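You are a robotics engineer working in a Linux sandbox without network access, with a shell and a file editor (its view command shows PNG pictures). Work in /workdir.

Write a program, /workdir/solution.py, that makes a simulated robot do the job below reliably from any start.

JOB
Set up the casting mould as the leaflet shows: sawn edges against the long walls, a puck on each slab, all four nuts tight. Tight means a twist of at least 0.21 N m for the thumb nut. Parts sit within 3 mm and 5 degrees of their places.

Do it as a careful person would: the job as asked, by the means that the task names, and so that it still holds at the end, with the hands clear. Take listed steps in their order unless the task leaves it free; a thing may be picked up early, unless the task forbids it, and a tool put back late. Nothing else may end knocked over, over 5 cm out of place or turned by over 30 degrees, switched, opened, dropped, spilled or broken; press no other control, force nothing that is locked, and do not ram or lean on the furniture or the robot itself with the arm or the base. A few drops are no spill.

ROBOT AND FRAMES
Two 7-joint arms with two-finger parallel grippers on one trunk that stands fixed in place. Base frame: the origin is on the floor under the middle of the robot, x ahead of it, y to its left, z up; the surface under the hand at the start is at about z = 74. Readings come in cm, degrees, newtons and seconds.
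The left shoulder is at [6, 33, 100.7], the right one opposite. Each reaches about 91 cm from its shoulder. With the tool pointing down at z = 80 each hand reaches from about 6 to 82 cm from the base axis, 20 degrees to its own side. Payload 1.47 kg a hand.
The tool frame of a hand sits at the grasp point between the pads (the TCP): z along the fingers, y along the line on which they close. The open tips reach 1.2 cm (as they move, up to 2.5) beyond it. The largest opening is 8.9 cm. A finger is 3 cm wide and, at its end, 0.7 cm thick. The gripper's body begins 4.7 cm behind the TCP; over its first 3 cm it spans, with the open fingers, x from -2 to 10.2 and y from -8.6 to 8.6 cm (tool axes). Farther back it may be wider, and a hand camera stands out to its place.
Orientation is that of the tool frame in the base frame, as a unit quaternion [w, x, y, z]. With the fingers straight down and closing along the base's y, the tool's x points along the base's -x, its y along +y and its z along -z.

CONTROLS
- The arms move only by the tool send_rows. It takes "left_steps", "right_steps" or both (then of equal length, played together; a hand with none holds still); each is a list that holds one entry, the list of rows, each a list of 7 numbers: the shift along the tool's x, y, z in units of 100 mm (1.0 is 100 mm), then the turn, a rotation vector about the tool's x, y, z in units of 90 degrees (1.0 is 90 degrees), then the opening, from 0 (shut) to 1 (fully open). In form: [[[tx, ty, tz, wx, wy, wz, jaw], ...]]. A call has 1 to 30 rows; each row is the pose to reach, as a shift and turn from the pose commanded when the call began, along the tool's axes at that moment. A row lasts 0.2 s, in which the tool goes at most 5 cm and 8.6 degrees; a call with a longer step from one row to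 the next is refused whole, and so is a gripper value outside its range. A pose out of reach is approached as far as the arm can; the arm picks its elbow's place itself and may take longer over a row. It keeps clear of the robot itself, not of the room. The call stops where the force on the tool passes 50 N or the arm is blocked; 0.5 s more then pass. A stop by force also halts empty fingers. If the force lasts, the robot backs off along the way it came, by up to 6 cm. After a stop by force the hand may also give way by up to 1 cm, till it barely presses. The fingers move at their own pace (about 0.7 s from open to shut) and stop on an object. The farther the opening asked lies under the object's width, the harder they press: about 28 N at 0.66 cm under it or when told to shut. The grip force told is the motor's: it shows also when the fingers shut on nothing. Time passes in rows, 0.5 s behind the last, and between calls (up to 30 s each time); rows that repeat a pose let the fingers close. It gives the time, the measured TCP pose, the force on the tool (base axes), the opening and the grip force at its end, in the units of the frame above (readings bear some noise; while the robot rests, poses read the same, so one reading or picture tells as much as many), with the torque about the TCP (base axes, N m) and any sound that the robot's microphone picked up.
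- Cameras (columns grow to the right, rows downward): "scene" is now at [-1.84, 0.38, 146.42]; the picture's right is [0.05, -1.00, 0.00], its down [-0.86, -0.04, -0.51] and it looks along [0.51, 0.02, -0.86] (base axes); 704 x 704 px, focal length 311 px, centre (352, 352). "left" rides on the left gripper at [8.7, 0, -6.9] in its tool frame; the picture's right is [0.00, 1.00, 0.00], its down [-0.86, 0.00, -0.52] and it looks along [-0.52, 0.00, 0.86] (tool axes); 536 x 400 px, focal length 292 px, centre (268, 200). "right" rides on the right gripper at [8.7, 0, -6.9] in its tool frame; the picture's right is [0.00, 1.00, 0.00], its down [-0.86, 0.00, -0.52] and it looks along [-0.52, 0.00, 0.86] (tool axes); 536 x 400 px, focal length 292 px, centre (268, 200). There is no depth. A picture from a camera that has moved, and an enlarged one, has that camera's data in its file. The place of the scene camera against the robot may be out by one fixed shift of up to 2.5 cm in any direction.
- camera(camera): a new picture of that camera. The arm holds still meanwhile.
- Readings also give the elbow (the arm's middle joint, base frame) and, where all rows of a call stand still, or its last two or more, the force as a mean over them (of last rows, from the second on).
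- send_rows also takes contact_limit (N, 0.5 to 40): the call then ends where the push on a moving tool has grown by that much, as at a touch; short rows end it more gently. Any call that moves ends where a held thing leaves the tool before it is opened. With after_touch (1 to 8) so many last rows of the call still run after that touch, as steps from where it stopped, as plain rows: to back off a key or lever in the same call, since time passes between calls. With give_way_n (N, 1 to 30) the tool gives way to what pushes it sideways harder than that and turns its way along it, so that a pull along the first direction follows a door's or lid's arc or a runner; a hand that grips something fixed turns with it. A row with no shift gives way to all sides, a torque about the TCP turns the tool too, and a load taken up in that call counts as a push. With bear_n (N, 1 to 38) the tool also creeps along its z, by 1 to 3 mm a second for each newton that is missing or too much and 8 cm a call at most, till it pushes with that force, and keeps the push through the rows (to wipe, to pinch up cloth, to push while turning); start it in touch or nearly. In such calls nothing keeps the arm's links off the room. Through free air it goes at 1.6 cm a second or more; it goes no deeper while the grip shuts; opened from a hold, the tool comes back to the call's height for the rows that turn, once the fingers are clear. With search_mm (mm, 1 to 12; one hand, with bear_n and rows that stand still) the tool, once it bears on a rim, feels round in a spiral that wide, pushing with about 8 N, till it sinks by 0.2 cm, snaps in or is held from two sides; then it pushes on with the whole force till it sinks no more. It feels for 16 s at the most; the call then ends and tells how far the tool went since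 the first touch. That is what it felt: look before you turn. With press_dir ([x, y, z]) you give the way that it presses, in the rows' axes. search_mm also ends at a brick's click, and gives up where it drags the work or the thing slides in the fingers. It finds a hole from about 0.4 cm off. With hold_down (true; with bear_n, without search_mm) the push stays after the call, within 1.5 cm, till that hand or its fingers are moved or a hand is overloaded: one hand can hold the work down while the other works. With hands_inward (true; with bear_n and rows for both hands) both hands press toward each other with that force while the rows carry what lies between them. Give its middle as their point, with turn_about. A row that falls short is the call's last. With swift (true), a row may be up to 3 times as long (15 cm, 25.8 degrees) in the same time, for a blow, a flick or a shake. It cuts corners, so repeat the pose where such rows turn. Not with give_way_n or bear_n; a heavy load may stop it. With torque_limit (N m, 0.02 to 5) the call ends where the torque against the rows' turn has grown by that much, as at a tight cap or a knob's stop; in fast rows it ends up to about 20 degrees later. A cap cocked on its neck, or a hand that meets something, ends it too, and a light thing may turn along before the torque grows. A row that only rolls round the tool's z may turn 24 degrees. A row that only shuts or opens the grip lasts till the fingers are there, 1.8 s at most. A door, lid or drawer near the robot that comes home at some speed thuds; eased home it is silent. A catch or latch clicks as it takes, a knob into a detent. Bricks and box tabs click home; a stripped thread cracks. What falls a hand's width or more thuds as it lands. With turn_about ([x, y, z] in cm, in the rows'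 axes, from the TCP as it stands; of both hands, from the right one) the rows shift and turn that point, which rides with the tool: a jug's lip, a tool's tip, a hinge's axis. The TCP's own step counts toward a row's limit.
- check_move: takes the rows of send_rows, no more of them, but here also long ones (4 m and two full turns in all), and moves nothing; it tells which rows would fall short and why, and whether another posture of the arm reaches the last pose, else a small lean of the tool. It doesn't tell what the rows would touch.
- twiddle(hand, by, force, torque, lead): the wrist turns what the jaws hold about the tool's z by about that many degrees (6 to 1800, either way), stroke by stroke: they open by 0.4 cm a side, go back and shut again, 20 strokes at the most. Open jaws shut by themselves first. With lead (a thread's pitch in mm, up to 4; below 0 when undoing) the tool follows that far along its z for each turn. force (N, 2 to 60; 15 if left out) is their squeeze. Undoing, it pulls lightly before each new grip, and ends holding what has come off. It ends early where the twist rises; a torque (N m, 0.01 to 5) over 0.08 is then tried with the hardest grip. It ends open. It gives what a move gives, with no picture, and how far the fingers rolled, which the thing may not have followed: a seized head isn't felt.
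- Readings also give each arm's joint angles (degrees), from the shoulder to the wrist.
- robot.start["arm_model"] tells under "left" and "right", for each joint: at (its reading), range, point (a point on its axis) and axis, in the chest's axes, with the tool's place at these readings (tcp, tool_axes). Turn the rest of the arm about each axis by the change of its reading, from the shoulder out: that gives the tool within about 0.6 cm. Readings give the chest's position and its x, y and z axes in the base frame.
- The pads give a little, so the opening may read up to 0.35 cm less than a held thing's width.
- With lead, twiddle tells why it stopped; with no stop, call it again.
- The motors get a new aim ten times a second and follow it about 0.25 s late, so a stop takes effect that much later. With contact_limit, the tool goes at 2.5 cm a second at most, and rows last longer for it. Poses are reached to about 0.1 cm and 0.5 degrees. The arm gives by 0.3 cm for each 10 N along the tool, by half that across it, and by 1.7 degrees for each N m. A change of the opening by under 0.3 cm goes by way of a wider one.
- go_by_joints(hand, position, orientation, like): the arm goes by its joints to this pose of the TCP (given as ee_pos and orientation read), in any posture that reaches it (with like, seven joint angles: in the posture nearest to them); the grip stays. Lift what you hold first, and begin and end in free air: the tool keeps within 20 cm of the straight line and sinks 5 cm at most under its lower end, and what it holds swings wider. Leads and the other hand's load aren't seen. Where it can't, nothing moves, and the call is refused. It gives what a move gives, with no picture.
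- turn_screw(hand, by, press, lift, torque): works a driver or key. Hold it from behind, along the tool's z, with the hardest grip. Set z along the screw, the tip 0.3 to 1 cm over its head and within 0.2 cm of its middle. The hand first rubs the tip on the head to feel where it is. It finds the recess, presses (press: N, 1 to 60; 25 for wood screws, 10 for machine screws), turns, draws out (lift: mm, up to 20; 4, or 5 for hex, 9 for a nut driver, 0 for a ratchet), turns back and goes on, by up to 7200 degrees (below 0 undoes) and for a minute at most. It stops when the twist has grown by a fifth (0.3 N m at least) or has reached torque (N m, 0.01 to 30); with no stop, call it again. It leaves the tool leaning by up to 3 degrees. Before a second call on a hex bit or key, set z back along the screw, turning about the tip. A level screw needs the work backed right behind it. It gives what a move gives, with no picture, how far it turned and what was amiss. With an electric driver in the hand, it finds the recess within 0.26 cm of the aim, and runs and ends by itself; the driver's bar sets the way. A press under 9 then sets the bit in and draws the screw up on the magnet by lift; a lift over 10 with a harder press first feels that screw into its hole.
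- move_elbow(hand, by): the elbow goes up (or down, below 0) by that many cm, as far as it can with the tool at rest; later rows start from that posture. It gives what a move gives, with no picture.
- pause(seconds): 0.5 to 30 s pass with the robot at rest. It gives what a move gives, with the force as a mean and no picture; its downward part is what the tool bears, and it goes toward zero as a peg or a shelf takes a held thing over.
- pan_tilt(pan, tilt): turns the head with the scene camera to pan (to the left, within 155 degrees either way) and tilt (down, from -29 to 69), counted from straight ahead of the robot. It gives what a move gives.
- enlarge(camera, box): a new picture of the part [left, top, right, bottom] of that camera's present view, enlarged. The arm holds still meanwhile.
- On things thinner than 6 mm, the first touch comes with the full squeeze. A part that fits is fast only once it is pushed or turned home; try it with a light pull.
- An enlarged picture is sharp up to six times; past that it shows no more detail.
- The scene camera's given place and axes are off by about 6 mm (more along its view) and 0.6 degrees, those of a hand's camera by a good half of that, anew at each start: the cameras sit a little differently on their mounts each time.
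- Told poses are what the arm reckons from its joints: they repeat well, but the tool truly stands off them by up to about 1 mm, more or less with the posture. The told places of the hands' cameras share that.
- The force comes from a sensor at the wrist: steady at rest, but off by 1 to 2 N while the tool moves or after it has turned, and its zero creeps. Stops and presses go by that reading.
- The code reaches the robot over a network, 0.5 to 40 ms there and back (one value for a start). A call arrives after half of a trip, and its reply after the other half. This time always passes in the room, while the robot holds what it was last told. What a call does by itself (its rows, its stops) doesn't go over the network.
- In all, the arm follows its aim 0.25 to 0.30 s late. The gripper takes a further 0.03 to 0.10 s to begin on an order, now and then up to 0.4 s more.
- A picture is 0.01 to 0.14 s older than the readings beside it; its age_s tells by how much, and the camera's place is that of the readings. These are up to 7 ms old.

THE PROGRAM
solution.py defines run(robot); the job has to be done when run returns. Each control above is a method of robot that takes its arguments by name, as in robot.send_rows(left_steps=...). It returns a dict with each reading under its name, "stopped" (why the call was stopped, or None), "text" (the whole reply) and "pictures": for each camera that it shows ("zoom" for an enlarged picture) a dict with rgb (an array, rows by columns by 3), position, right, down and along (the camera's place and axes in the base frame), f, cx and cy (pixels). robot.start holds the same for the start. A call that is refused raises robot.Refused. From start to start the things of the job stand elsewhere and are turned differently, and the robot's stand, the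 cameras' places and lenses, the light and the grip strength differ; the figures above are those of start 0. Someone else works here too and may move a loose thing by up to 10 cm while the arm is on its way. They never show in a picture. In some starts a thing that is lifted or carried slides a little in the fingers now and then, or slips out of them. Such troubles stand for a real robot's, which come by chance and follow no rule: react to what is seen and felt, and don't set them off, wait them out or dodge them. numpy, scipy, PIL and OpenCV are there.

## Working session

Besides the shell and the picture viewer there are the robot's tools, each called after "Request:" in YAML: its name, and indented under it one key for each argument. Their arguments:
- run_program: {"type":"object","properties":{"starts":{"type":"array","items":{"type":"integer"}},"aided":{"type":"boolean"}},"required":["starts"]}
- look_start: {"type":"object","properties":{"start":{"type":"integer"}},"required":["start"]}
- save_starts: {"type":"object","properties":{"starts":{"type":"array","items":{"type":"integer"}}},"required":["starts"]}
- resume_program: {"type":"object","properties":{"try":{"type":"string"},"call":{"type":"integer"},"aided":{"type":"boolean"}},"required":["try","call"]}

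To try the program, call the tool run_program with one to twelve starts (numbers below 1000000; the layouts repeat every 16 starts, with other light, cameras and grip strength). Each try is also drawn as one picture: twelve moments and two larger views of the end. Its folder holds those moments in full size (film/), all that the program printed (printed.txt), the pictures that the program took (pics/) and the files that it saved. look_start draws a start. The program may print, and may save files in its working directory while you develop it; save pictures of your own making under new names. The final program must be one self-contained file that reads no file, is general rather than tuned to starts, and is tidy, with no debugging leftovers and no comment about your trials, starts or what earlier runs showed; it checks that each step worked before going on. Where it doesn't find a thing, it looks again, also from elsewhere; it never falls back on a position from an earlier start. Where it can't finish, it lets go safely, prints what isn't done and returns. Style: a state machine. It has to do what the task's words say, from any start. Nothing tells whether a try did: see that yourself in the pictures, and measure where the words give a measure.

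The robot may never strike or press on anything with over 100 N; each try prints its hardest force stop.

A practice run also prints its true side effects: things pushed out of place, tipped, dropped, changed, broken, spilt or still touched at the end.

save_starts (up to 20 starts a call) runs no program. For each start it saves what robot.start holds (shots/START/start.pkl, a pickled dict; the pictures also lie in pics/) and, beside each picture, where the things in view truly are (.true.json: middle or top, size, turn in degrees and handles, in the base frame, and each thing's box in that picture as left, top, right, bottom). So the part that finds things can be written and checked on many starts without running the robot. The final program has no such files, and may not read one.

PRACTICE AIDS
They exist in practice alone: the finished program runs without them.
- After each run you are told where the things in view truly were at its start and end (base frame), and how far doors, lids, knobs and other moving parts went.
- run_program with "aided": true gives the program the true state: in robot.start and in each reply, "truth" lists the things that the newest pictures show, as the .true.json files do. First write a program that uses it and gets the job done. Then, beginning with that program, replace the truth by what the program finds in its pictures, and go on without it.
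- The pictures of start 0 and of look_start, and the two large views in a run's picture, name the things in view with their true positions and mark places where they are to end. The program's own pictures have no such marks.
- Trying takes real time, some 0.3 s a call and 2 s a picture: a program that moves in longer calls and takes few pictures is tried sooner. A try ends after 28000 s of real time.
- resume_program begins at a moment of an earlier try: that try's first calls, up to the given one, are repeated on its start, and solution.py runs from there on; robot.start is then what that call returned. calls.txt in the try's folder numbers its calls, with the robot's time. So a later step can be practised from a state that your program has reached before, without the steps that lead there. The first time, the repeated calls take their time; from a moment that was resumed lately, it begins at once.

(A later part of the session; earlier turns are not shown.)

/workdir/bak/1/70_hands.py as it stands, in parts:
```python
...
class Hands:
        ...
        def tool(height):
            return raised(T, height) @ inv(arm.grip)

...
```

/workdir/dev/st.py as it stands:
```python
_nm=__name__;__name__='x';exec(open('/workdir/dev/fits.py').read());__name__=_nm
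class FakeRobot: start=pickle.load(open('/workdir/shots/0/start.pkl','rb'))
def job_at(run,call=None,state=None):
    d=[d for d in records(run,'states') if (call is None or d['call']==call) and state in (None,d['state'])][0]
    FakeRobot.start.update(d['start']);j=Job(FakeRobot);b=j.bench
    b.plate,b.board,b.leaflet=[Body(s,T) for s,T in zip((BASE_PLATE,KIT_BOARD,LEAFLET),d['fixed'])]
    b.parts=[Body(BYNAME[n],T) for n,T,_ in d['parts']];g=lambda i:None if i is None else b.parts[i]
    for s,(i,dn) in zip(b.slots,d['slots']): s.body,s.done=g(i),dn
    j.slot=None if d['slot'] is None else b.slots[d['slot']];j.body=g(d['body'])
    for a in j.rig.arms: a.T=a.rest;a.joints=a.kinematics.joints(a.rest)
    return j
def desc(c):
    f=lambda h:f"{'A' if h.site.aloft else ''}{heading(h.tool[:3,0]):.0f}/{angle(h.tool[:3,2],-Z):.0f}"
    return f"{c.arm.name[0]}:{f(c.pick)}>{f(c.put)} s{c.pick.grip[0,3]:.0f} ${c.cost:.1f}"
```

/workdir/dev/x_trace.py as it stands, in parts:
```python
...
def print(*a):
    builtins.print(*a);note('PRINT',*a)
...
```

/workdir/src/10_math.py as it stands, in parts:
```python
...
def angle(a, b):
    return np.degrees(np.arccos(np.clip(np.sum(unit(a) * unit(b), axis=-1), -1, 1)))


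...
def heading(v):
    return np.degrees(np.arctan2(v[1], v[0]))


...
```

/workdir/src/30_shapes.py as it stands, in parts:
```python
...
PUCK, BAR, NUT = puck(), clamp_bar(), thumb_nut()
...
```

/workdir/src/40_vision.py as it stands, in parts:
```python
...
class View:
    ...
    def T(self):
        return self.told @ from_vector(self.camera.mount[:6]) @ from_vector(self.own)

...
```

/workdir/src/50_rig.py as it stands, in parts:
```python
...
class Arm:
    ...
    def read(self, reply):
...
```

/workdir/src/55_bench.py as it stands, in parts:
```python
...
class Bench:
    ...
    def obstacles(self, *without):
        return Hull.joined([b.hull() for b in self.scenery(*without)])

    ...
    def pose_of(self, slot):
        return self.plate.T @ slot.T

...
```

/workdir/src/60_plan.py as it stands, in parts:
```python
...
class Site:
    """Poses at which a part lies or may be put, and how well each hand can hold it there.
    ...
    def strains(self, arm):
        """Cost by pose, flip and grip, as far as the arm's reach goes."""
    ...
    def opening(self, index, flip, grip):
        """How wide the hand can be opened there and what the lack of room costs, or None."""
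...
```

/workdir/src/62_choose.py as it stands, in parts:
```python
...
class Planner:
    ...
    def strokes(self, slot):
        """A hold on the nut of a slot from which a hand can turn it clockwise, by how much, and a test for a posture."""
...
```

Request:
run_program:
  starts: [64,65,66,67,68,69,70,71,72,73,74,75]

```text
start 64: the program ran to its end; ended at 2049 s after 989 calls; force stops 0; side effects: none; picture: runs/022_start64/film.png
truly, at the start (base frame, cm): long mould wall middle [41.1, 44.8, 76.7], turned 142.0 degrees; long mould wall middle [45.5, 31.8, 77.1], turned -180.0 degrees; short mould wall middle [53.5, -38.8, 77.1], turned -90.0 degrees; short mould wall middle [58.9, -49.7, 76.6], turned 159.0 degrees; short mould wall middle [41.9, -49.3, 74.5], turned 99.0 degrees; red live-edge slab middle [38.0, -24.2, 76.3], turned 0.0 degrees; hold-down puck middle [29.1, -1.9, 76.2], turned -152.0 degrees; yellow live-edge slab middle [36.9, -34.3, 76.3], turned 6.0 degrees; hold-down puck middle [27.1, -6.6, 74.8], turned 43.0 degrees; yellow live-edge slab middle [53.0, -24.2, 76.3], turned 0.0 degrees; hold-down puck middle [27.7, -12.9, 74.8], turned -134.0 degrees; red live-edge slab middle [50.6, -32.7, 76.3], turned 12.0 degrees; hold-down puck middle [33.4, -14.6, 76.2], turned 94.0 degrees; clamp bar middle [42.9, 14.9, 76.0], turned -89.0 degrees; clamp bar middle [46.6, 20.0, 77.0], turned 92.0 degrees; thumb nut middle [39.3, 24.9, 76.5], turned 174.0 degrees
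truly, at the end (base frame, cm): long mould wall middle [43.7, -2.9, 78.8], turned -90.0 degrees; long mould wall middle [58.6, -3.0, 78.8], turned 90.0 degrees; short mould wall middle [51.3, -3.0, 78.8], turned 90.0 degrees; short mould wall middle [51.2, 9.6, 78.8], turned -90.0 degrees; short mould wall middle [51.2, -15.5, 78.8], turned 90.0 degrees; red live-edge slab middle [55.2, -9.2, 78.0], turned 90.0 degrees; hold-down puck middle [55.3, -9.2, 79.7], turned 13.0 degrees; yellow live-edge slab middle [47.1, -9.2, 78.0], turned -90.0 degrees; yellow live-edge slab middle [55.3, 3.4, 78.0], turned 90.0 degrees; hold-down puck middle [47.1, -9.2, 79.7], turned 173.0 degrees; red live-edge slab middle [47.2, 3.3, 78.0], turned -90.0 degrees; clamp bar middle [51.1, 3.3, 81.1], turned -91.0 degrees; clamp bar middle [51.2, -9.2, 81.1], turned 89.0 degrees; thumb nut middle [58.5, -9.2, 82.8], turned 168.0 degrees; thumb nut middle [43.7, -9.2, 82.8], turned 141.0 degrees; thumb nut middle [43.8, 3.3, 82.8], turned 96.0 degrees
Trouble: stopped in row 20 (left hand): the held thing left the tool; the commanded pose is now the measured one
The mould is set up and all four nuts are tight.

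start 65: the program ran to its end; ended at 2296 s after 1236 calls; force stops 0; side effects: none; picture: runs/022_start65/film.png
truly, at the start (base frame, cm): long mould wall middle [70.5, 47.5, 77.1], turned -180.0 degrees; long mould wall middle [70.5, 41.8, 77.1], turned -180.0 degrees; short mould wall middle [78.5, -28.8, 77.1], turned -90.0 degrees; short mould wall middle [69.6, -40.3, 75.7], turned -98.0 degrees; short mould wall middle [58.1, -33.6, 77.1], turned 80.0 degrees; red live-edge slab middle [63.0, -14.2, 76.3], turned 0.0 degrees; hold-down puck middle [63.2, 11.5, 76.2], turned -86.0 degrees; yellow live-edge slab middle [56.3, -24.6, 76.3], turned 162.0 degrees; hold-down puck middle [55.3, 4.1, 76.2], turned -73.0 degrees; yellow live-edge slab middle [78.0, -14.2, 76.3], turned 0.0 degrees; hold-down puck middle [62.0, -1.1, 76.2], turned -7.0 degrees; red live-edge slab middle [78.0, -21.7, 76.3], turned 0.0 degrees; hold-down puck middle [62.2, -7.3, 76.2], turned -118.0 degrees; clamp bar middle [76.0, 35.5, 77.0], turned -90.0 degrees; clamp bar middle [71.0, 25.7, 76.5], turned -85.0 degrees; thumb nut middle [62.8, 36.6, 76.5], turned -68.0 degrees
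truly, at the end (base frame, cm): long mould wall middle [83.3, 7.4, 78.8], turned 91.0 degrees; long mould wall middle [68.4, 7.2, 78.8], turned -89.0 degrees; short mould wall middle [75.8, 7.3, 78.8], turned -89.0 degrees; short mould wall middle [75.9, -5.2, 78.8], turned -89.0 degrees; short mould wall middle [75.6, 19.8, 78.8], turned -89.0 degrees; red live-edge slab middle [71.7, 13.5, 78.0], turned -89.0 degrees; hold-down puck middle [80.1, 1.1, 79.7], turned -145.0 degrees; yellow live-edge slab middle [79.8, 13.6, 78.0], turned 91.0 degrees; yellow live-edge slab middle [71.9, 1.0, 78.0], turned -89.0 degrees; red live-edge slab middle [80.0, 1.1, 78.0], turned 91.0 degrees; hold-down puck middle [71.9, 1.0, 79.7], turned -12.0 degrees; clamp bar middle [76.0, 1.1, 81.1], turned -89.0 degrees; clamp bar middle [75.8, 13.5, 81.1], turned 91.0 degrees; thumb nut middle [83.3, 1.1, 82.8], turned 17.0 degrees; thumb nut middle [68.5, 0.9, 82.8], turned 98.0 degrees; thumb nut middle [83.2, 13.6, 82.8], turned -133.0 degrees
Trouble: stopped in row 9 (left hand): the held thing left the tool; the commanded pose is now the measured one
The mould is set up and all four nuts are tight.

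start 66: the program ran to its end; ended at 2140 s after 1131 calls; force stops 0; side effects: none; picture: runs/022_start66/film.png
truly, at the start (base frame, cm): long mould wall middle [61.0, 52.6, 76.7], turned -16.0 degrees; long mould wall middle [65.5, 41.8, 77.1], turned 180.0 degrees; short mould wall middle [73.5, -28.8, 77.1], turned -90.0 degrees; short mould wall middle [73.6, -38.4, 74.5], turned -88.0 degrees; short mould wall middle [56.2, -35.5, 77.1], turned -102.0 degrees; red live-edge slab middle [58.0, -14.2, 76.3], turned 0.0 degrees; hold-down puck middle [47.8, 8.7, 74.8], turned -52.0 degrees; yellow live-edge slab middle [58.0, -21.7, 76.3], turned 0.0 degrees; hold-down puck middle [57.6, 0.9, 76.2], turned -127.0 degrees; yellow live-edge slab middle [73.0, -14.2, 76.3], turned 0.0 degrees; hold-down puck middle [47.8, -2.4, 75.3], turned 11.0 degrees; red live-edge slab middle [73.0, -21.7, 76.3], turned 0.0 degrees; hold-down puck middle [50.8, -6.5, 76.2], turned 178.0 degrees; clamp bar middle [71.0, 35.5, 77.0], turned -90.0 degrees; clamp bar middle [71.0, 29.5, 77.0], turned -90.0 degrees; thumb nut middle [46.9, 32.6, 75.1], turned -80.0 degrees
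truly, at the end (base frame, cm): long mould wall middle [63.4, 7.0, 78.8], turned -90.0 degrees; long mould wall middle [78.3, 7.0, 78.8], turned 90.0 degrees; short mould wall middle [70.8, 19.6, 78.8], turned -90.0 degrees; short mould wall middle [70.8, -5.5, 78.8], turned 90.0 degrees; short mould wall middle [70.8, 7.0, 78.8], turned 90.0 degrees; red live-edge slab middle [66.8, 13.2, 78.0], turned -90.0 degrees; yellow live-edge slab middle [74.9, 13.3, 78.0], turned 89.0 degrees; yellow live-edge slab middle [66.8, 0.8, 78.0], turned -90.0 degrees; hold-down puck middle [66.8, 13.3, 79.7], turned -171.0 degrees; red live-edge slab middle [74.9, 0.8, 78.0], turned 90.0 degrees; hold-down puck middle [75.0, 13.3, 79.7], turned -32.0 degrees; clamp bar middle [70.8, 13.3, 81.1], turned -90.0 degrees; clamp bar middle [70.8, 0.8, 81.1], turned -90.0 degrees; thumb nut middle [63.5, 13.3, 82.8], turned -86.0 degrees; thumb nut middle [78.3, 13.3, 82.8], turned 39.0 degrees; thumb nut middle [63.4, 0.8, 82.8], turned -9.0 degrees
The mould is set up and all four nuts are tight.

start 67: the program ran to its end; ended at 2077 s after 1151 calls; force stops 0; side effects: none; picture: runs/022_start67/film.png
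truly, at the start (base frame, cm): long mould wall middle [70.2, 55.4, 75.7], turned 5.0 degrees; long mould wall middle [66.2, 44.6, 77.1], turned 11.0 degrees; short mould wall middle [78.5, -28.8, 77.1], turned -90.0 degrees; short mould wall middle [75.6, -40.9, 75.7], turned -111.0 degrees; short mould wall middle [58.7, -36.0, 77.1], turned -91.0 degrees; red live-edge slab middle [63.0, -14.2, 76.3], turned 0.0 degrees; hold-down puck middle [54.4, 12.3, 76.2], turned -150.0 degrees; yellow live-edge slab middle [59.1, -23.7, 76.3], turned 176.0 degrees; hold-down puck middle [60.8, 8.1, 76.2], turned 47.0 degrees; yellow live-edge slab middle [81.9, -12.9, 76.3], turned -167.0 degrees; hold-down puck middle [58.2, 3.0, 76.2], turned -162.0 degrees; red live-edge slab middle [78.0, -21.7, 76.3], turned 0.0 degrees; hold-down puck middle [51.7, -4.5, 75.2], turned 77.0 degrees; clamp bar middle [76.0, 35.5, 77.0], turned -90.0 degrees; clamp bar middle [76.0, 29.5, 77.0], turned -90.0 degrees; thumb nut middle [62.8, 36.5, 76.5], turned 97.0 degrees
truly, at the end (base frame, cm): long mould wall middle [68.5, 6.9, 78.8], turned -90.0 degrees; long mould wall middle [83.4, 6.9, 78.8], turned 90.0 degrees; short mould wall middle [75.9, -5.6, 78.8], turned -90.0 degrees; short mould wall middle [75.8, 7.0, 78.8], turned -90.0 degrees; short mould wall middle [75.9, 19.4, 78.8], turned 90.0 degrees; red live-edge slab middle [71.9, 13.2, 78.0], turned -90.0 degrees; yellow live-edge slab middle [80.0, 13.2, 78.0], turned 90.0 degrees; yellow live-edge slab middle [71.9, 0.9, 78.0], turned -90.0 degrees; hold-down puck middle [79.9, 0.6, 79.7], turned -28.0 degrees; red live-edge slab middle [80.0, 0.8, 78.0], turned 90.0 degrees; hold-down puck middle [71.9, 0.7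, 79.7], turned -129.0 degrees; clamp bar middle [75.9, 13.1, 81.1], turned -90.0 degrees; clamp bar middle [76.0, 0.7, 81.1], turned -90.0 degrees; thumb nut middle [62.8, 36.5, 76.5], turned 97.0 degrees; thumb nut middle [52.4, 31.1, 75.5], turned 126.0 degrees; thumb nut middle [83.3, 13.1, 82.8], turned 137.0 degrees
Trouble: send_rows was refused: row 2 steps farther than a row can; nothing moved
Trouble: no hand can turn the far right thumb nut
Trouble: no hand can turn the far right thumb nut
Trouble: no hand can turn the far right thumb nut
Trouble: no hand can turn the far right thumb nut
Trouble: no hand can turn the far right thumb nut
Not done: far right thumb nut, near left thumb nut, near right thumb nut

start 68: the program ran to its end; ended at 2451 s after 1270 calls; force stops 0; side effects: none; picture: runs/022_start68/film.png
truly, at the start (base frame, cm): long mould wall middle [61.7, 52.5, 76.8], turned -21.0 degrees; long mould wall middle [65.5, 41.8, 77.1], turned -180.0 degrees; short mould wall middle [67.4, -36.2, 77.1], turned 174.0 degrees; short mould wall middle [78.1, -41.8, 75.7], turned -129.0 degrees; short mould wall middle [56.0, -37.1, 77.0], turned 27.0 degrees; red live-edge slab middle [58.0, -14.2, 76.3], turned 0.0 degrees; hold-down puck middle [55.5, 6.1, 76.2], turned -8.0 degrees; yellow live-edge slab middle [56.6, -20.4, 76.3], turned 179.0 degrees; hold-down puck middle [55.4, 1.6, 76.2], turned -152.0 degrees; yellow live-edge slab middle [73.0, -14.2, 76.3], turned 0.0 degrees; hold-down puck middle [50.6, -1.3, 76.2], turned 42.0 degrees; red live-edge slab middle [78.9, -27.8, 76.3], turned -83.0 degrees; hold-down puck middle [55.5, -6.9, 76.2], turned -56.0 degrees; clamp bar middle [71.0, 35.5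, 77.0], turned -90.0 degrees; clamp bar middle [69.5, 25.4, 76.5], turned -85.0 degrees; thumb nut middle [52.1, 31.8, 76.5], turned -60.0 degrees
truly, at the end (base frame, cm): long mould wall middle [78.2, 7.1, 78.8], turned 90.0 degrees; long mould wall middle [63.3, 7.2, 78.8], turned -90.0 degrees; short mould wall middle [70.7, 19.7, 78.8], turned 90.0 degrees; short mould wall middle [70.8, -5.3, 78.8], turned -90.0 degrees; short mould wall middle [70.7, 7.2, 78.8], turned -90.0 degrees; red live-edge slab middle [74.8, 0.9, 78.0], turned 90.0 degrees; yellow live-edge slab middle [66.7, 1.0, 78.0], turned -90.0 degrees; hold-down puck middle [66.8, 0.9, 79.7], turned 88.0 degrees; yellow live-edge slab middle [74.8, 13.5, 78.0], turned 90.0 degrees; hold-down puck middle [74.9, 1.0, 79.7], turned -138.0 degrees; red live-edge slab middle [66.7, 13.5, 78.0], turned -90.0 degrees; clamp bar middle [70.7, 0.8, 81.1], turned -90.0 degrees; clamp bar middle [70.8, 13.4, 81.1], turned -90.0 degrees; thumb nut middle [63.4, 13.4, 82.8], turned -52.0 degrees; thumb nut middle [63.3, 0.9, 82.8], turned -76.0 degrees; thumb nut middle [78.1, 0.9, 82.8], turned 25.0 degrees
Trouble: stopped in row 18 (right hand): the held thing left the tool; the commanded pose is now the measured one
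Trouble: stopped in row 8 (right hand): the held thing left the tool; the commanded pose is now the measured one
The mould is set up and all four nuts are tight.

start 69: the program ran to its end; ended at 2114 s after 1121 calls; force stops 0; side effects: none; picture: runs/022_start69/film.png
truly, at the start (base frame, cm): long mould wall middle [67.6, 45.1, 75.2], turned -175.0 degrees; long mould wall middle [67.5, 33.0, 77.1], turned 2.0 degrees; short mould wall middle [73.5, -38.8, 77.1], turned -90.0 degrees; short mould wall middle [60.3, -49.5, 75.4], turned 90.0 degrees; short mould wall middle [52.8, -44.7, 77.1], turned -164.0 degrees; red live-edge slab middle [58.0, -24.2, 76.3], turned 0.0 degrees; hold-down puck middle [58.3, 1.3, 76.2], turned -59.0 degrees; yellow live-edge slab middle [58.0, -31.7, 76.3], turned 0.0 degrees; hold-down puck middle [52.4, -1.0, 76.2], turned -146.0 degrees; yellow live-edge slab middle [73.0, -24.2, 76.3], turned 0.0 degrees; hold-down puck middle [51.9, -9.4, 76.2], turned -90.0 degrees; red live-edge slab middle [76.5, -32.4, 76.3], turned -8.0 degrees; hold-down puck middle [47.0, -19.1, 74.8], turned -28.0 degrees; clamp bar middle [71.0, 25.5, 77.0], turned -90.0 degrees; clamp bar middle [71.0, 19.5, 77.0], turned -90.0 degrees; thumb nut middle [47.1, 29.7, 75.1], turned 110.0 degrees
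truly, at the end (base frame, cm): long mould wall middle [63.5, -3.0, 78.8], turned -90.0 degrees; long mould wall middle [78.5, -2.9, 78.8], turned 90.0 degrees; short mould wall middle [71.0, -2.9, 78.8], turned -90.0 degrees; short mould wall middle [71.0, -15.5, 78.8], turned 90.0 degrees; short mould wall middle [71.0, 9.6, 78.8], turned -90.0 degrees; red live-edge slab middle [67.0, 3.3, 78.0], turned -90.0 degrees; hold-down puck middle [67.0, 3.3, 79.7], turned -34.0 degrees; yellow live-edge slab middle [66.9, -9.2, 78.0], turned -90.0 degrees; hold-down puck middle [75.2, 3.3, 79.7], turned 18.0 degrees; yellow live-edge slab middle [75.1, 3.3, 78.0], turned 90.0 degrees; red live-edge slab middle [75.0, -9.1, 78.0], turned 90.0 degrees; clamp bar middle [70.9, 3.4, 81.1], turned -90.0 degrees; clamp bar middle [70.9, -9.2, 81.1], turned -90.0 degrees; thumb nut middle [63.6, 3.4, 82.8], turned 98.0 degrees; thumb nut middle [78.4, -9.2, 82.8], turned -122.0 degrees; thumb nut middle [78.4, 3.3, 82.8], turned 141.0 degrees
The mould is set up and all four nuts are tight.

start 70: the program ran to its end; ended at 2407 s after 1268 calls; force stops 0; side effects: none; picture: runs/022_start70/film.png
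truly, at the start (base frame, cm): long mould wall middle [73.8, 50.3, 75.2], turned 175.0 degrees; long mould wall middle [70.5, 36.8, 77.1], turned 180.0 degrees; short mould wall middle [78.5, -33.8, 77.1], turned -90.0 degrees; short mould wall middle [81.2, -44.4, 74.5], turned 106.0 degrees; short mould wall middle [67.9, -44.0, 76.7], turned -180.0 degrees; red live-edge slab middle [67.9, -18.6, 76.3], turned 178.0 degrees; hold-down puck middle [59.9, 3.7, 76.2], turned -41.0 degrees; yellow live-edge slab middle [58.7, -31.5, 76.3], turned 175.0 degrees; hold-down puck middle [55.0, 1.9, 76.2], turned -151.0 degrees; yellow live-edge slab middle [82.1, -18.2, 76.3], turned -179.0 degrees; hold-down puck middle [55.5, -8.3, 76.2], turned 89.0 degrees; red live-edge slab middle [78.0, -26.7, 76.3], turned 0.0 degrees; hold-down puck middle [54.3, -12.3, 76.2], turned -101.0 degrees; clamp bar middle [76.0, 30.5, 77.0], turned -90.0 degrees; clamp bar middle [76.0, 24.5, 77.0], turned -90.0 degrees; thumb nut middle [52.1, 30.0, 75.3], turned 92.0 degrees
truly, at the end (base frame, cm): long mould wall middle [68.3, 2.1, 78.8], turned 90.0 degrees; long mould wall middle [83.3, 1.9, 78.8], turned 90.0 degrees; short mould wall middle [75.8, 2.0, 78.8], turned -91.0 degrees; short mould wall middle [75.9, -10.5, 78.8], turned 90.0 degrees; short mould wall middle [76.0, 14.5, 78.8], turned -91.0 degrees; red live-edge slab middle [71.8, 8.2, 78.0], turned -90.0 degrees; hold-down puck middle [71.8, -4.2, 79.7], turned -161.0 degrees; yellow live-edge slab middle [79.9, 8.2, 78.0], turned 90.0 degrees; yellow live-edge slab middle [71.7, -4.2, 78.0], turned -90.0 degrees; red live-edge slab middle [79.8, -4.3, 78.0], turned 90.0 degrees; hold-down puck middle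 [79.9, -4.2, 79.7], turned 139.0 degrees; clamp bar middle [75.8, 8.2, 81.1], turned -90.0 degrees; clamp bar middle [75.8, -4.2, 81.1], turned -90.0 degrees; thumb nut middle [68.4, -4.2, 82.8], turned -68.0 degrees; thumb nut middle [68.4, 8.3, 82.8], turned -158.0 degrees; thumb nut middle [83.2, 8.2, 82.8], turned 57.0 degrees
Trouble: stopped in row 9 (right hand): the held thing left the tool; the commanded pose is now the measured one
The mould is set up and all four nuts are tight.

start 71: the program ran to its end; ended at 2338 s after 1216 calls; force stops 0; side effects: none; picture: runs/022_start71/film.png
truly, at the start (base frame, cm): long mould wall middle [65.5, 37.5, 77.1], turned -180.0 degrees; long mould wall middle [65.5, 31.8, 77.1], turned -180.0 degrees; short mould wall middle [73.5, -38.8, 77.1], turned -90.0 degrees; short mould wall middle [66.9, -49.9, 75.3], turned -90.0 degrees; short mould wall middle [46.6, -42.8, 74.5], turned 5.0 degrees; red live-edge slab middle [58.0, -24.2, 76.3], turned 0.0 degrees; hold-down puck middle [57.2, 1.0, 76.2], turned 157.0 degrees; yellow live-edge slab middle [58.6, -35.6, 76.3], turned 159.0 degrees; hold-down puck middle [46.6, -1.7, 75.2], turned -88.0 degrees; yellow live-edge slab middle [75.3, -22.7, 76.3], turned 14.0 degrees; hold-down puck middle [50.5, -10.4, 76.2], turned -136.0 degrees; red live-edge slab middle [73.0, -31.7, 76.3], turned 0.0 degrees; hold-down puck middle [47.6, -15.3, 74.8], turned -170.0 degrees; clamp bar middle [75.7, 24.7, 77.0], turned -111.0 degrees; clamp bar middle [74.5, 15.6, 76.0], turned -89.0 degrees; thumb nut middle [58.4, 24.7, 76.5], turned -61.0 degrees
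truly, at the end (base frame, cm): long mould wall middle [78.3, -2.9, 78.8], turned 90.0 degrees; long mould wall middle [63.4, -2.9, 78.8], turned -90.0 degrees; short mould wall middle [70.8, 9.6, 78.8], turned -90.0 degrees; short mould wall middle [70.9, -3.0, 78.8], turned -90.0 degrees; short mould wall middle [70.9, -15.5, 78.8], turned 90.0 degrees; red live-edge slab middle [66.9, 3.4, 78.0], turned -90.0 degrees; hold-down puck middle [75.0, -9.1, 79.7], turned -128.0 degrees; yellow live-edge slab middle [74.9, 3.3, 78.0], turned 90.0 degrees; hold-down puck middle [66.8, -9.1, 79.7], turned 48.0 degrees; yellow live-edge slab middle [66.8, -9.4, 78.0], turned -90.0 degrees; red live-edge slab middle [74.9, -9.2, 78.0], turned 90.0 degrees; clamp bar middle [70.8, -9.1, 81.1], turned -90.0 degrees; clamp bar middle [70.9, 3.4, 81.1], turned -90.0 degrees; thumb nut middle [63.5, 3.4, 82.8], turned -29.0 degrees; thumb nut middle [78.3, 3.4, 82.8], turned -113.0 degrees; thumb nut middle [63.5, -9.1, 82.8], turned -22.0 degrees
Trouble: stopped in row 24 (left hand): the held thing left the tool; the commanded pose is now the measured one
The mould is set up and all four nuts are tight.

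start 72: the program ran to its end; ended at 2413 s after 1310 calls; force stops 0; side effects: none; picture: runs/022_start72/film.png
truly, at the start (base frame, cm): long mould wall middle [70.5, 47.5, 77.1], turned -180.0 degrees; long mould wall middle [70.5, 41.8, 77.1], turned -180.0 degrees; short mould wall middle [78.5, -28.8, 77.1], turned -90.0 degrees; short mould wall middle [79.1, -35.4, 77.1], turned 89.0 degrees; short mould wall middle [57.8, -40.0, 74.5], turned -108.0 degrees; red live-edge slab middle [63.0, -14.2, 76.3], turned 0.0 degrees; hold-down puck middle [55.0, 10.1, 76.2], turned -17.0 degrees; yellow live-edge slab middle [60.3, -24.6, 76.3], turned -162.0 degrees; hold-down puck middle [56.0, 3.0, 76.2], turned -75.0 degrees; yellow live-edge slab middle [78.0, -14.2, 76.3], turned 0.0 degrees; hold-down puck middle [60.7, -3.2, 76.2], turned -101.0 degrees; red live-edge slab middle [78.0, -21.7, 76.3], turned 0.0 degrees; hold-down puck middle [54.2, -10.9, 76.2], turned -7.0 degrees; clamp bar middle [76.0, 35.5, 77.0], turned -90.0 degrees; clamp bar middle [76.0, 29.5, 77.0], turned -90.0 degrees; thumb nut middle [62.2, 31.6, 76.5], turned 156.0 degrees
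truly, at the end (base frame, cm): long mould wall middle [83.4, 7.2, 78.8], turned 90.0 degrees; long mould wall middle [68.4, 7.1, 78.8], turned -90.0 degrees; short mould wall middle [75.8, 19.7, 78.8], turned 91.0 degrees; short mould wall middle [75.8, 7.2, 78.8], turned 90.0 degrees; short mould wall middle [75.9, -5.4, 78.8], turned 90.0 degrees; red live-edge slab middle [71.8, 13.5, 78.0], turned -90.0 degrees; yellow live-edge slab middle [79.8, 13.4, 78.0], turned 90.0 degrees; yellow live-edge slab middle [71.9, 0.9, 78.0], turned -90.0 degrees; red live-edge slab middle [79.9, 0.9, 78.0], turned 90.0 degrees; clamp bar middle [75.8, 13.4, 81.1], turned -90.0 degrees; clamp bar middle [76.0, 1.0, 81.1], turned -90.0 degrees; thumb nut middle [83.3, 1.0, 82.8], turned -103.0 degrees; thumb nut middle [83.2, 13.5, 82.8], turned 150.0 degrees; thumb nut middle [68.5, 0.9, 82.8], turned -119.0 degrees; thumb nut middle [68.4, 13.4, 82.8], turned 79.0 degrees
The mould is set up and all four nuts are tight.

start 73: the program ran to its end; ended at 2228 s after 1213 calls; force stops 0; side effects: none; picture: runs/022_start73/film.png
truly, at the start (base frame, cm): long mould wall middle [70.4, 47.0, 76.6], turned -45.0 degrees; long mould wall middle [70.5, 31.8, 77.1], turned -180.0 degrees; short mould wall middle [78.5, -38.8, 77.1], turned -90.0 degrees; short mould wall middle [70.0, -51.1, 75.7], turned -62.0 degrees; short mould wall middle [58.6, -46.9, 77.0], turned -167.0 degrees; red live-edge slab middle [58.4, -21.5, 76.3], turned 90.0 degrees; hold-down puck middle [53.0, 2.0, 75.2], turned -85.0 degrees; yellow live-edge slab middle [63.1, -35.0, 76.3], turned 0.0 degrees; hold-down puck middle [52.8, -6.2, 75.4], turned 101.0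 degrees; yellow live-edge slab middle [78.0, -24.2, 76.3], turned 0.0 degrees; hold-down puck middle [54.8, -12.2, 76.2], turned -37.0 degrees; red live-edge slab middle [78.0, -31.7, 76.3], turned 0.0 degrees; hold-down puck middle [52.8, -18.7, 75.3], turned 98.0 degrees; clamp bar middle [76.0, 25.5, 77.0], turned -90.0 degrees; clamp bar middle [76.0, 19.5, 77.0], turned -90.0 degrees; thumb nut middle [51.9, 28.4, 75.3], turned 153.0 degrees
truly, at the end (base frame, cm): long mould wall middle [68.4, -3.0, 78.8], turned -90.0 degrees; long mould wall middle [83.3, -3.0, 78.8], turned 90.0 degrees; short mould wall middle [75.8, -15.5, 78.8], turned -90.0 degrees; short mould wall middle [75.9, -3.0, 78.8], turned -90.0 degrees; short mould wall middle [75.8, 9.5, 78.8], turned -90.0 degrees; red live-edge slab middle [79.9, -9.2, 78.0], turned 90.0 degrees; hold-down puck middle [71.9, -9.2, 79.7], turned 99.0 degrees; yellow live-edge slab middle [71.8, -9.3, 78.0], turned -90.0 degrees; hold-down puck middle [71.9, 3.3, 79.7], turned -81.0 degrees; yellow live-edge slab middle [79.8, 3.2, 78.0], turned 90.0 degrees; hold-down puck middle [80.0, 3.2, 79.7], turned 83.0 degrees; red live-edge slab middle [71.8, 3.3, 78.0], turned -90.0 degrees; clamp bar middle [75.9, 3.3, 81.1], turned -91.0 degrees; clamp bar middle [75.8, -9.2, 81.1], turned -90.0 degrees; thumb nut middle [68.4, -9.2, 82.8], turned -29.0 degrees; thumb nut middle [68.5, 3.3, 82.8], turned 161.0 degrees
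The mould is set up and all four nuts are tight.

start 74: the program ran to its end; ended at 2344 s after 1223 calls; force stops 0; side effects: none; picture: runs/022_start74/film.png
truly, at the start (base frame, cm): long mould wall middle [74.4, 30.7, 77.1], turned 1.0 degrees; long mould wall middle [65.5, 26.8, 77.1], turned -180.0 degrees; short mould wall middle [73.5, -43.8, 77.1], turned -90.0 degrees; short mould wall middle [68.2, -54.7, 76.6], turned -13.0 degrees; short mould wall middle [59.5, -53.4, 76.7], turned 151.0 degrees; red live-edge slab middle [58.0, -29.2, 76.3], turned 0.0 degrees; hold-down puck middle [49.4, -7.4, 76.2], turned -173.0 degrees; yellow live-edge slab middle [58.0, -36.7, 76.3], turned 0.0 degrees; hold-down puck middle [58.1, -11.4, 76.2], turned 76.0 degrees; yellow live-edge slab middle [73.0, -29.2, 76.3], turned 0.0 degrees; hold-down puck middle [46.9, -15.8, 74.8], turned -110.0 degrees; red live-edge slab middle [73.0, -36.7, 76.3], turned 0.0 degrees; hold-down puck middle [51.1, -23.9, 76.2], turned 73.0 degrees; clamp bar middle [71.0, 20.5, 77.0], turned -90.0 degrees; clamp bar middle [71.0, 14.5, 77.0], turned -90.0 degrees; thumb nut middle [54.0, 20.5, 76.5], turned -90.0 degrees
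truly, at the end (base frame, cm): long mould wall middle [63.5, -8.0, 78.8], turned -90.0 degrees; long mould wall middle [78.4, -8.0, 78.8], turned 90.0 degrees; short mould wall middle [70.9, -20.5, 78.8], turned -90.0 degrees; short mould wall middle [70.9, -8.0, 78.8], turned 90.0 degrees; short mould wall middle [70.9, 4.5, 78.8], turned 90.0 degrees; red live-edge slab middle [74.9, -14.2, 78.0], turned 90.0 degrees; yellow live-edge slab middle [66.9, -14.3, 78.0], turned -90.0 degrees; yellow live-edge slab middle [75.0, -1.7, 78.0], turned 90.0 degrees; hold-down puck middle [66.8, -14.1, 79.7], turned -110.0 degrees; red live-edge slab middle [67.0, -1.8, 78.0], turned -90.0 degrees; hold-down puck middle [75.1, -14.2, 79.7], turned -62.0 degrees; clamp bar middle [71.0, -1.7, 81.1], turned -90.0 degrees; clamp bar middle [71.0, -14.3, 81.1], turned -91.0 degrees; thumb nut middle [63.5, -14.2, 82.8], turned -38.0 degrees; thumb nut middle [78.3, -14.2, 82.8], turned -2.0 degrees; thumb nut middle [78.4, -1.7, 82.8], turned 120.0 degrees
Trouble: something is under the long wall
The mould is set up and all four nuts are tight.

start 75: the program ran to its end; ended at 2047 s after 1090 calls; force stops 0; side effects: none; picture: runs/022_start75/film.png
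truly, at the start (base frame, cm): long mould wall middle [67.9, 45.3, 77.1], turned 13.0 degrees; long mould wall middle [65.5, 36.8, 77.1], turned -180.0 degrees; short mould wall middle [73.5, -33.8, 77.1], turned -90.0 degrees; short mould wall middle [83.2, -37.5, 75.7], turned -5.0 degrees; short mould wall middle [56.6, -45.5, 74.5], turned 96.0 degrees; red live-edge slab middle [54.6, -17.6, 76.3], turned -175.0 degrees; hold-down puck middle [52.7, 9.4, 76.2], turned 72.0 degrees; yellow live-edge slab middle [58.3, -29.4, 76.3], turned 18.0 degrees; hold-down puck middle [49.6, 1.8, 76.2], turned -95.0 degrees; yellow live-edge slab middle [73.0, -19.2, 76.3], turned 0.0 degrees; hold-down puck middle [49.8, -4.7, 76.2], turned 69.0 degrees; red live-edge slab middle [73.0, -26.7, 76.3], turned 0.0 degrees; hold-down puck middle [54.0, -12.5, 76.2], turned -90.0 degrees; clamp bar middle [71.0, 30.5, 77.0], turned -90.0 degrees; clamp bar middle [71.0, 24.5, 77.0], turned -90.0 degrees; thumb nut middle [49.2, 28.3, 76.5], turned 107.0 degrees
truly, at the end (base frame, cm): long mould wall middle [63.5, 2.1, 78.8], turned -90.0 degrees; long mould wall middle [78.5, 2.1, 78.8], turned 90.0 degrees; short mould wall middle [70.9, 14.6, 78.8], turned -90.0 degrees; short mould wall middle [70.9, -10.4, 78.8], turned -90.0 degrees; short mould wall middle [70.9, 2.1, 78.8], turned 90.0 degrees; red live-edge slab middle [67.0, 8.4, 78.0], turned -90.0 degrees; hold-down puck middle [67.0, -4.1, 79.7], turned 147.0 degrees; yellow live-edge slab middle [66.9, -4.1, 78.0], turned -90.0 degrees; hold-down puck middle [75.2, 8.4, 79.7], turned 70.0 degrees; yellow live-edge slab middle [75.0, 8.4, 78.0], turned 90.0 degrees; red live-edge slab middle [75.1, -4.2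, 78.0], turned 90.0 degrees; hold-down puck middle [66.9, 8.4, 79.7], turned -31.0 degrees; clamp bar middle [71.0, 8.3, 81.1], turned -90.0 degrees; clamp bar middle [71.0, -4.1, 81.1], turned -90.0 degrees; thumb nut middle [78.4, 8.4, 82.8], turned -129.0 degrees; thumb nut middle [63.6, 8.4, 82.8], turned -65.0 degrees
The mould is set up and all four nuts are tight.
```

```bash
cd /workdir; export OMP_NUM_THREADS=1 OPENBLAS_NUM_THREADS=1; n=$(grep -m1 "steps farther" runs/022_start67/trace.txt | sed -E 's/#([0-9]+).*/\1/'); W=150 dev/tr 022_start67 $((n-3)) $((n+1)); dev/sm 022_start67 $((n-30)) $((n+70)) | cut -c1-200; n=$(grep -m1 "no hand can turn" runs/022_start67/trace.txt | sed -E 's/#([0-9]+).*/\1/');  dev/sm 022_start67 $((n-30)) $n; n=$(grep -m1 "is under" runs/022_start74/trace.txt | sed -E 's/#([0-9]+).*/\1/'); dev/sm 022_start74 $((n-30)) $((n+80)) | cut -c1-200; W=150 dev/tr 022_start74 $((n-6)) $((n+1))
```

```text
#912 1624s > l 2r p [82.43 1.98 85.4 ] f [-0.6 -1.2 -0.1] t [0.09 -0.06 0.14] gap 3.21 13.5
#913 1625s > l 12r {'torque_limit': 0.17} p [82.74 2.23 85.4 ] f [5.6 -0.7 1.9] t [0.02 -0.14 0.14] gap 3.16 12.8 left hand out of reach, approached a
#914 1627s > l 2r p [82.74 2.23 85.39] f [-0.1 -0.4 0.2] t [0.05 0 0.03] gap 4.4 0.0
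#915 1627s REFUSED send_rows was refused: row 2 steps farther than a row can; nothing moved
#915 1627s PRINT Trouble: send_rows was refused: row 2 steps farther than a row can; nothing moved
#915 1627s STATE put_back far right thumb nut wall 2958 cpu 102
#915 1627s STATE let_go far right thumb nut wall 2958 cpu 102
#916 1628s > l 2r p [82.74 2.23 85.39] f [-0.1 -0.4 0 ] t [0.03 -0.01 0.03] gap 5.19 0.0
== 022_start67
  !!#915 send_rows was refused: row 2 steps farther than a row can; nothin [put_#915] [surv#921] m74w 92w 95w 94w 93w 95w 70w 75w 74w 61wv107 66wv107 68wv107 93w 92w [tigh#966]
  !!#966 no hand can turn the far right thumb nut [put_#966] [surv#966]
== 022_start67 m74w 92w 95w 94w 93w 95w 70w 75w 74w 61wv107 66wv107 68wv107 93w 92w [tigh#966]
  !!#966 no hand can turn the far right thumb nut [put_#966] [surv#966]
== 022_start74 [seek#125]
#136 289s flwall l:-0/24>100/0 s-3 $5.0 81 66(0.6)v35 [down] 73(0.6)
  !!#152 something is under the long wall [put_#152] 75(0.9) [surv#166] m90w
#211 431s flwall l:180/24>-80/0 s-3 $5.3 72 34(0.8)v54 [seek#221]
#232 495s flwall l:-0/28>-90/28 s6 $3.9
#146 312s > l 4r L7 p [68.25 25.67 81.22] f [0. 0.2 -2.3] t [-0.02 -0.05 0.02] gap 2.69 28.1
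#146 312s STATE deliver far long wall wall 464 cpu 74
#146 312s STATE set_down far long wall wall 464 cpu 74
#147 318s > l 28r p [54.02 -8.27 81.38] f [0.2 0.4 -2. ] t [0.02 0.06 0.03] gap 2.64 28.2
#148 318s > view 36 left
#148 318s track long wall 1 v [36] 0.73 d [0.47 0.06 -0.35 0.04 0.45 0.2 ]
#149 321s > l 7r L5 p [54.08 -8.83 80.39] f [0.1 0 -0.4] t [0.05 0.02 -0.02] gap 2.64 27.9
#150 322s > l 3r L6 p [54.11 -8.83 80.42] f [0.1 -0.2 -1.6] t [0.08 0.02 0 ] gap 2.64 28.3 stopped in row 2 (left hand): the force on the tool changed
#151 323s > l 3r L6 p [54.07 -8.88 80.39] f [-0.1 0.2 -1.7] t [-0.08 -0.05 0.03] gap 2.6 28.2 stopped in row 3 (left hand): the force on the tool chan
#152 324s > l 3r L6 p [54.11 -8.9 80.41] f [-0.1 0.1 -1.8] t [-0.01 0.01 -0.01] gap 2.6 28.4 stopped in row 3 (left hand): the force on the tool chang
#152 324s PRINT Trouble: something is under the long wall
#152 324s STATE put_back far long wall wall 491 cpu 75
```

```bash
cd /workdir; export OMP_NUM_THREADS=1 OPENBLAS_NUM_THREADS=1; W=420 dev/tr 022_start67 913 913 q; W=150 dev/tr 022_start67 905 912 q| cut -c1-140; grep -c "out of reach" runs/022_*/trace.txt | sed 's/.*start//; s/.trace.txt//' | tr '\n' ' '; grep "STATE tighten" runs/022_start67/trace.txt | head -3; dev/sm 022_start74 0 136; W=150 dev/tr 022_start74 140 146; S=0.9 C=2 python3 dev/fits.py 022_start74 34,35,36,54
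```

```text
#913 1625s > l 12r {'torque_limit': 0.17} p [82.74 2.23 85.4 ] f [5.6 -0.7 1.9] t [0.02 -0.14 0.14] gap 3.16 12.8 q [1 88 69 24 -23 54 -68] left hand out of reach, approached as far as the arm can: row 3 (row 3: the arm is stretched; short by 0.2 cm and 6.0 degrees)
#905 1614s > l 3r p [82.15 1.77 85.36] f [2.3 1. 1.7] t [0.07 -0.03 0.21] gap 3.21 27.7 q [-10 73 50 67 -34 12 -24]
#906 1616s > l 3r p [82.19 1.83 85.37] f [2.4 0.7 1.8] t [0.08 -0.06 0.21] gap 3.21 28.0 q [-12 75 54 66 -34 15 -29]
#907 1617s > l 3r p [82.26 1.87 85.37] f [2.3 0.6 1.7] t [0.09 -0.07 0.22] gap 3.21 27.7 q [-12 76 57 64 -34 18 -33]
#908 1618s > l 3r p [82.31 1.91 85.37] f [2.4 0.7 1.4] t [0.1 -0.09 0.2 ] gap 3.21 28.0 q [-13 78 60 62 -33 21 -38]
#909 1619s > l 3r p [82.38 1.95 85.39] f [2.2 0.5 1.9] t [0.11 -0.21 0.21] gap 3.21 27.7 q [-13 80 62 59 -32 25 -42]
#910 1620s > l 3r p [82.43 1.98 85.39] f [2.4 0.7 2. ] t [0.14 -0.23 0.22] gap 3.21 27.8 q [-12 81 64 57 -31 28 -46]
#911 1622s > l 2r p [82.43 1.98 85.39] f [-0.6 -1.2 0 ] t [0.1 -0.05 0.14] gap 4.4 0.0 q [-12 81 64 57 -31 28 -46]
#912 1624s > l 2r p [82.43 1.98 85.4 ] f [-0.6 -1.2 -0.1] t [0.09 -0.06 0.14] gap 3.21 13.5 q [-12 81 64 57 -31 28 -46]
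64:0 65:0 66:0 67:1 68:0 69:0 70:0 71:0 72:0 73:4 74:0 75:0 #542 1032s STATE tighten far left thumb nut wall 1459 cpu 95
#731 1364s STATE tighten far right thumb nut wall 2320 cpu 99
#966 1714s STATE tighten far right thumb nut wall 3066 cpu 121
== 022_start74 [surv#7] m92w
#53 88s flwall l:180/24>-80/0 s-3 $4.9 72 [seek#62]
#73 159s flwall l:-7/28>-0/15 s-2 $4.7 89 [seek#83]
#94 201s flwall l:-174/28>0/15 s2 $4.7 75 [seek#104]
#115 246s flwall l:-6/28>-0/15 s0 $4.1 91 [seek#125]
#136 289s flwall l:-0/24>100/0 s-3 $5.0
#140 302s > view 34 left
#140 302s track long wall 1 v [34] 0.81 d [0.02 0.01 -0.01 0.12 0 -0.04]
#140 302s STATE pick far long wall wall 445 cpu 74
#141 304s > l 6r p [68.33 24.58 82.36] f [0. -0.1 -0.5] t [0.05 0.01 -0.01] gap 3.13 0.1
#142 308s > l 12r L4.0 p [68.34 25.89 79.57] f [0.2 0.1 0.5] t [-0.06 0.03 0.01] gap 3.13 0.1 stopped in row 12 (left hand): the force on the tool cha
#143 309s > l 3r p [68.3 25.79 79.75] f [-0.1 0.1 0.3] t [-0.03 -0.01 -0.02] gap 3.13 0.0
#144 310s > l 2r p [68.35 25.78 79.81] f [0.6 0.2 2.5] t [-0.02 0.09 -0.08] gap 2.84 28.0
#145 310s > view 35 left
#145 310s track long wall 1 v [35] 0.66 d [-0.19 -0.36 0.37 -0.41 -5.09 0.47]
#146 312s > l 4r L7 p [68.25 25.67 81.22] f [0. 0.2 -2.3] t [-0.02 -0.05 0.02] gap 2.69 28.1
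#146 312s STATE deliver far long wall wall 464 cpu 74
#146 312s STATE set_down far long wall wall 464 cpu 74
```

View /workdir/m.png

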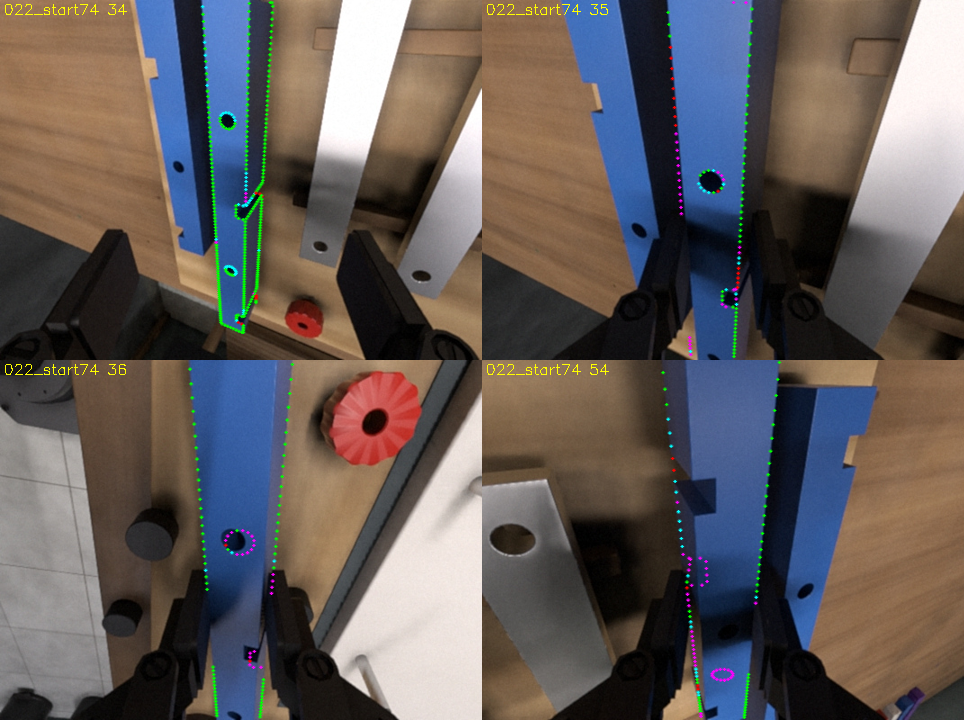

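```bash
cd /workdir; export OMP_NUM_THREADS=1 OPENBLAS_NUM_THREADS=1; sed -i "s/elif seq: print(' #'+n,gs\[0\],gs\[-1\],' '.join(seq));seq=\[\]/elif seq: print(' #'+n,' '.join(seq if len(seq)<12 else seq[:1]+['..%d..'%len(seq)]+seq[-8:]),'|',round(t[2]*100));seq=[]/" dev/cinch; dev/cinch '022_start6[4-7]';  dev/cinch '022_start73'; cd dev; cat > t57.py <<'E'
exec(open('st.py').read())
for call in (731,966):
    j=job_at('022_start67',call,'tighten');slot=j.slot;b=j.bench;print(b.pose_of(slot)[:3,3])
    site=Site(NUT,b.pose_of(slot),b.obstacles(slot.body),slot.entry,margins=(0.6,))
    for arm in j.rig.arms:
        S=site.strains(arm)[0]
        for g in range(S.shape[1]):
            if np.isfinite(S[:,g]).any(): print(arm.name[0],round(angle(site.grips.T[g,:3,2],-Z)),np.round(site.grips.T[g,[0,2],3],1),' '.join(f"{f}:{S[f,g]:.0f}{'' if site.opening(0,f,g) else 'x'}" for f in range(len(S)) if np.isfinite(S[f,g]))) if call==966 and g%2==0 else 0
    try: h,d,_=j.planner.strokes(slot);print(h.arm.name,d,h.cost,angle(h.tool[:3,2],-Z),heading(h.tool[:3,0]))
    except Trouble as e: print(e)
E
python3 t57.py
```

```text
== 022_start64
 #619 3 ..15.. 10 8 22 28 24 35 50 44 | -1
 #721 10 25 29 22 37 42 31 40 43 | 3
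 #823 2 22 24 32 23 37 43 43 46 | 2
 #960 -7 13 13 7 19 8 12 33 40 46 45 | 0
== 022_start65
 #788 0 ..18.. 18 12 13 23 27 36 25 49 | -2
 #971 3 ..16.. 12 14 32* 30 30* 46* 26* 49 | 0
 #1082 -1 ..13.. 17 26 32* 26 41 27 33 36 | 1
 #1207 -3 ..12.. 16 18 18 25 25* 28 40 47* | -1
== 022_start66
 #678 -1 ..31.. 8 13 15 15 15 18 28 22 | 1
 #693 -6 27 22 23 36 48 45 | 0
 #871 3 ..17.. 24* 23 24 29 30 44 39 46 | 2
 #986 -5 ..20.. 10 18 23 20 37 33 38 34 | -1
 #1101 0 ..16.. 22 14* 25 30* 10 38 37 45 | -3
== 022_start67
 #710 1 12 13 2 9 26 20 33 44 44 | 3
 #774 2 ..31.. 15 16 12 14 14 15 17 13 | 13
 #833 -2 ..31.. 13 13 11 17 13 19 21 17 | 11
 #872 -2 ..31.. 18 17 17 22 22 23 25 22 | 16
 #911 -4 ..31.. 19 19 21 21 22 20 21 22 | 14
== 022_start73
 #668 8 26 28 37 34 31 34 | 2
 #860 2 8 11 16 17 19 25 32 30* 32 34 | 6
 #990 -2 ..14.. 25 29 29 29 28 29 49 29 | 0
 #1138 8 ..37.. 17 22 23 14 23 13 17 13 | 1
 #1184 6 ..37.. 32 19 16 9 24 21 8 16 | 0
[83.3    0.905 82.773]
left 75 1.4602539718582481 52.00319038322845 15.271674411469213
[83.281  0.615 82.769]
l 30 [0.8 2.1] 10:5x 11:5x
l 30 [1.2 2.1] 10:4x 11:3x
l 30 [1.6 2.1] 10:3x 11:3x
l 30 [-0.8  2.1] 22:3x 23:3x
l 45 [-1.2  2. ] 0:1x 1:2x 20:2x 21:1x 22:1x 23:1x
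l 45 [-0.8  2. ] 0:1x 1:3x 20:2x 21:1x 22:1x 23:1x
l 45 [-1.6  2. ] 0:1x 1:2x 20:2x 21:1x 22:1x 23:1x
l 45 [-0.4  2. ] 0:1x 1:3x 20:3x 21:2x 22:1x 23:1x
l 45 [-2.   1.4] 0:1x 1:2x 20:1x 21:1x 22:1x 23:1x
l 60 [-1.7  1.8] 0:1x 1:1x 20:1x 21:1x 22:3x 23:2x
l 60 [-1.3  1.8] 0:1x 1:1x 20:1x 21:1x 22:3x 23:2x
l 60 [-2.1  1.2] 0:1x 1:1x 20:1x 21:1x 22:3x 23:2x
l 60 [-0.9  1.2] 0:1x 1:2x 20:1x 21:1x 22:3x 23:2x
r 30 [1.6 2.1] 13:4x 14:4x
r 45 [-1.2  2. ] 0:1x 1:1x 2:1x 3:1x 4:2x 23:3x
r 45 [-0.8  2. ] 0:1x 1:1x 2:1x 3:2x 4:3x 23:3x
r 45 [-1.6  2. ] 0:1x 1:1x 2:1x 3:1x 4:2x 23:3x
r 45 [-0.4  2. ] 0:2x 1:1x 2:2x 3:2x 4:3x
r 45 [-2.   1.4] 0:1x 1:1x 2:1x 3:1x 4:2x 23:2x
r 60 [-1.7  1.8] 0:1x 1:2x 2:3x 3:1x 4:1x 23:1x
r 60 [-1.3  1.8] 0:1x 1:2x 2:3x 3:1x 4:1x 23:2x
r 60 [-2.1  1.2] 0:1x 1:2x 2:3x 3:1x 4:1x 23:1x
r 60 [-0.9  1.2] 0:1x 1:2x 2:3x 3:2x 4:2x 23:2x
no hand can turn the far right thumb nut
```

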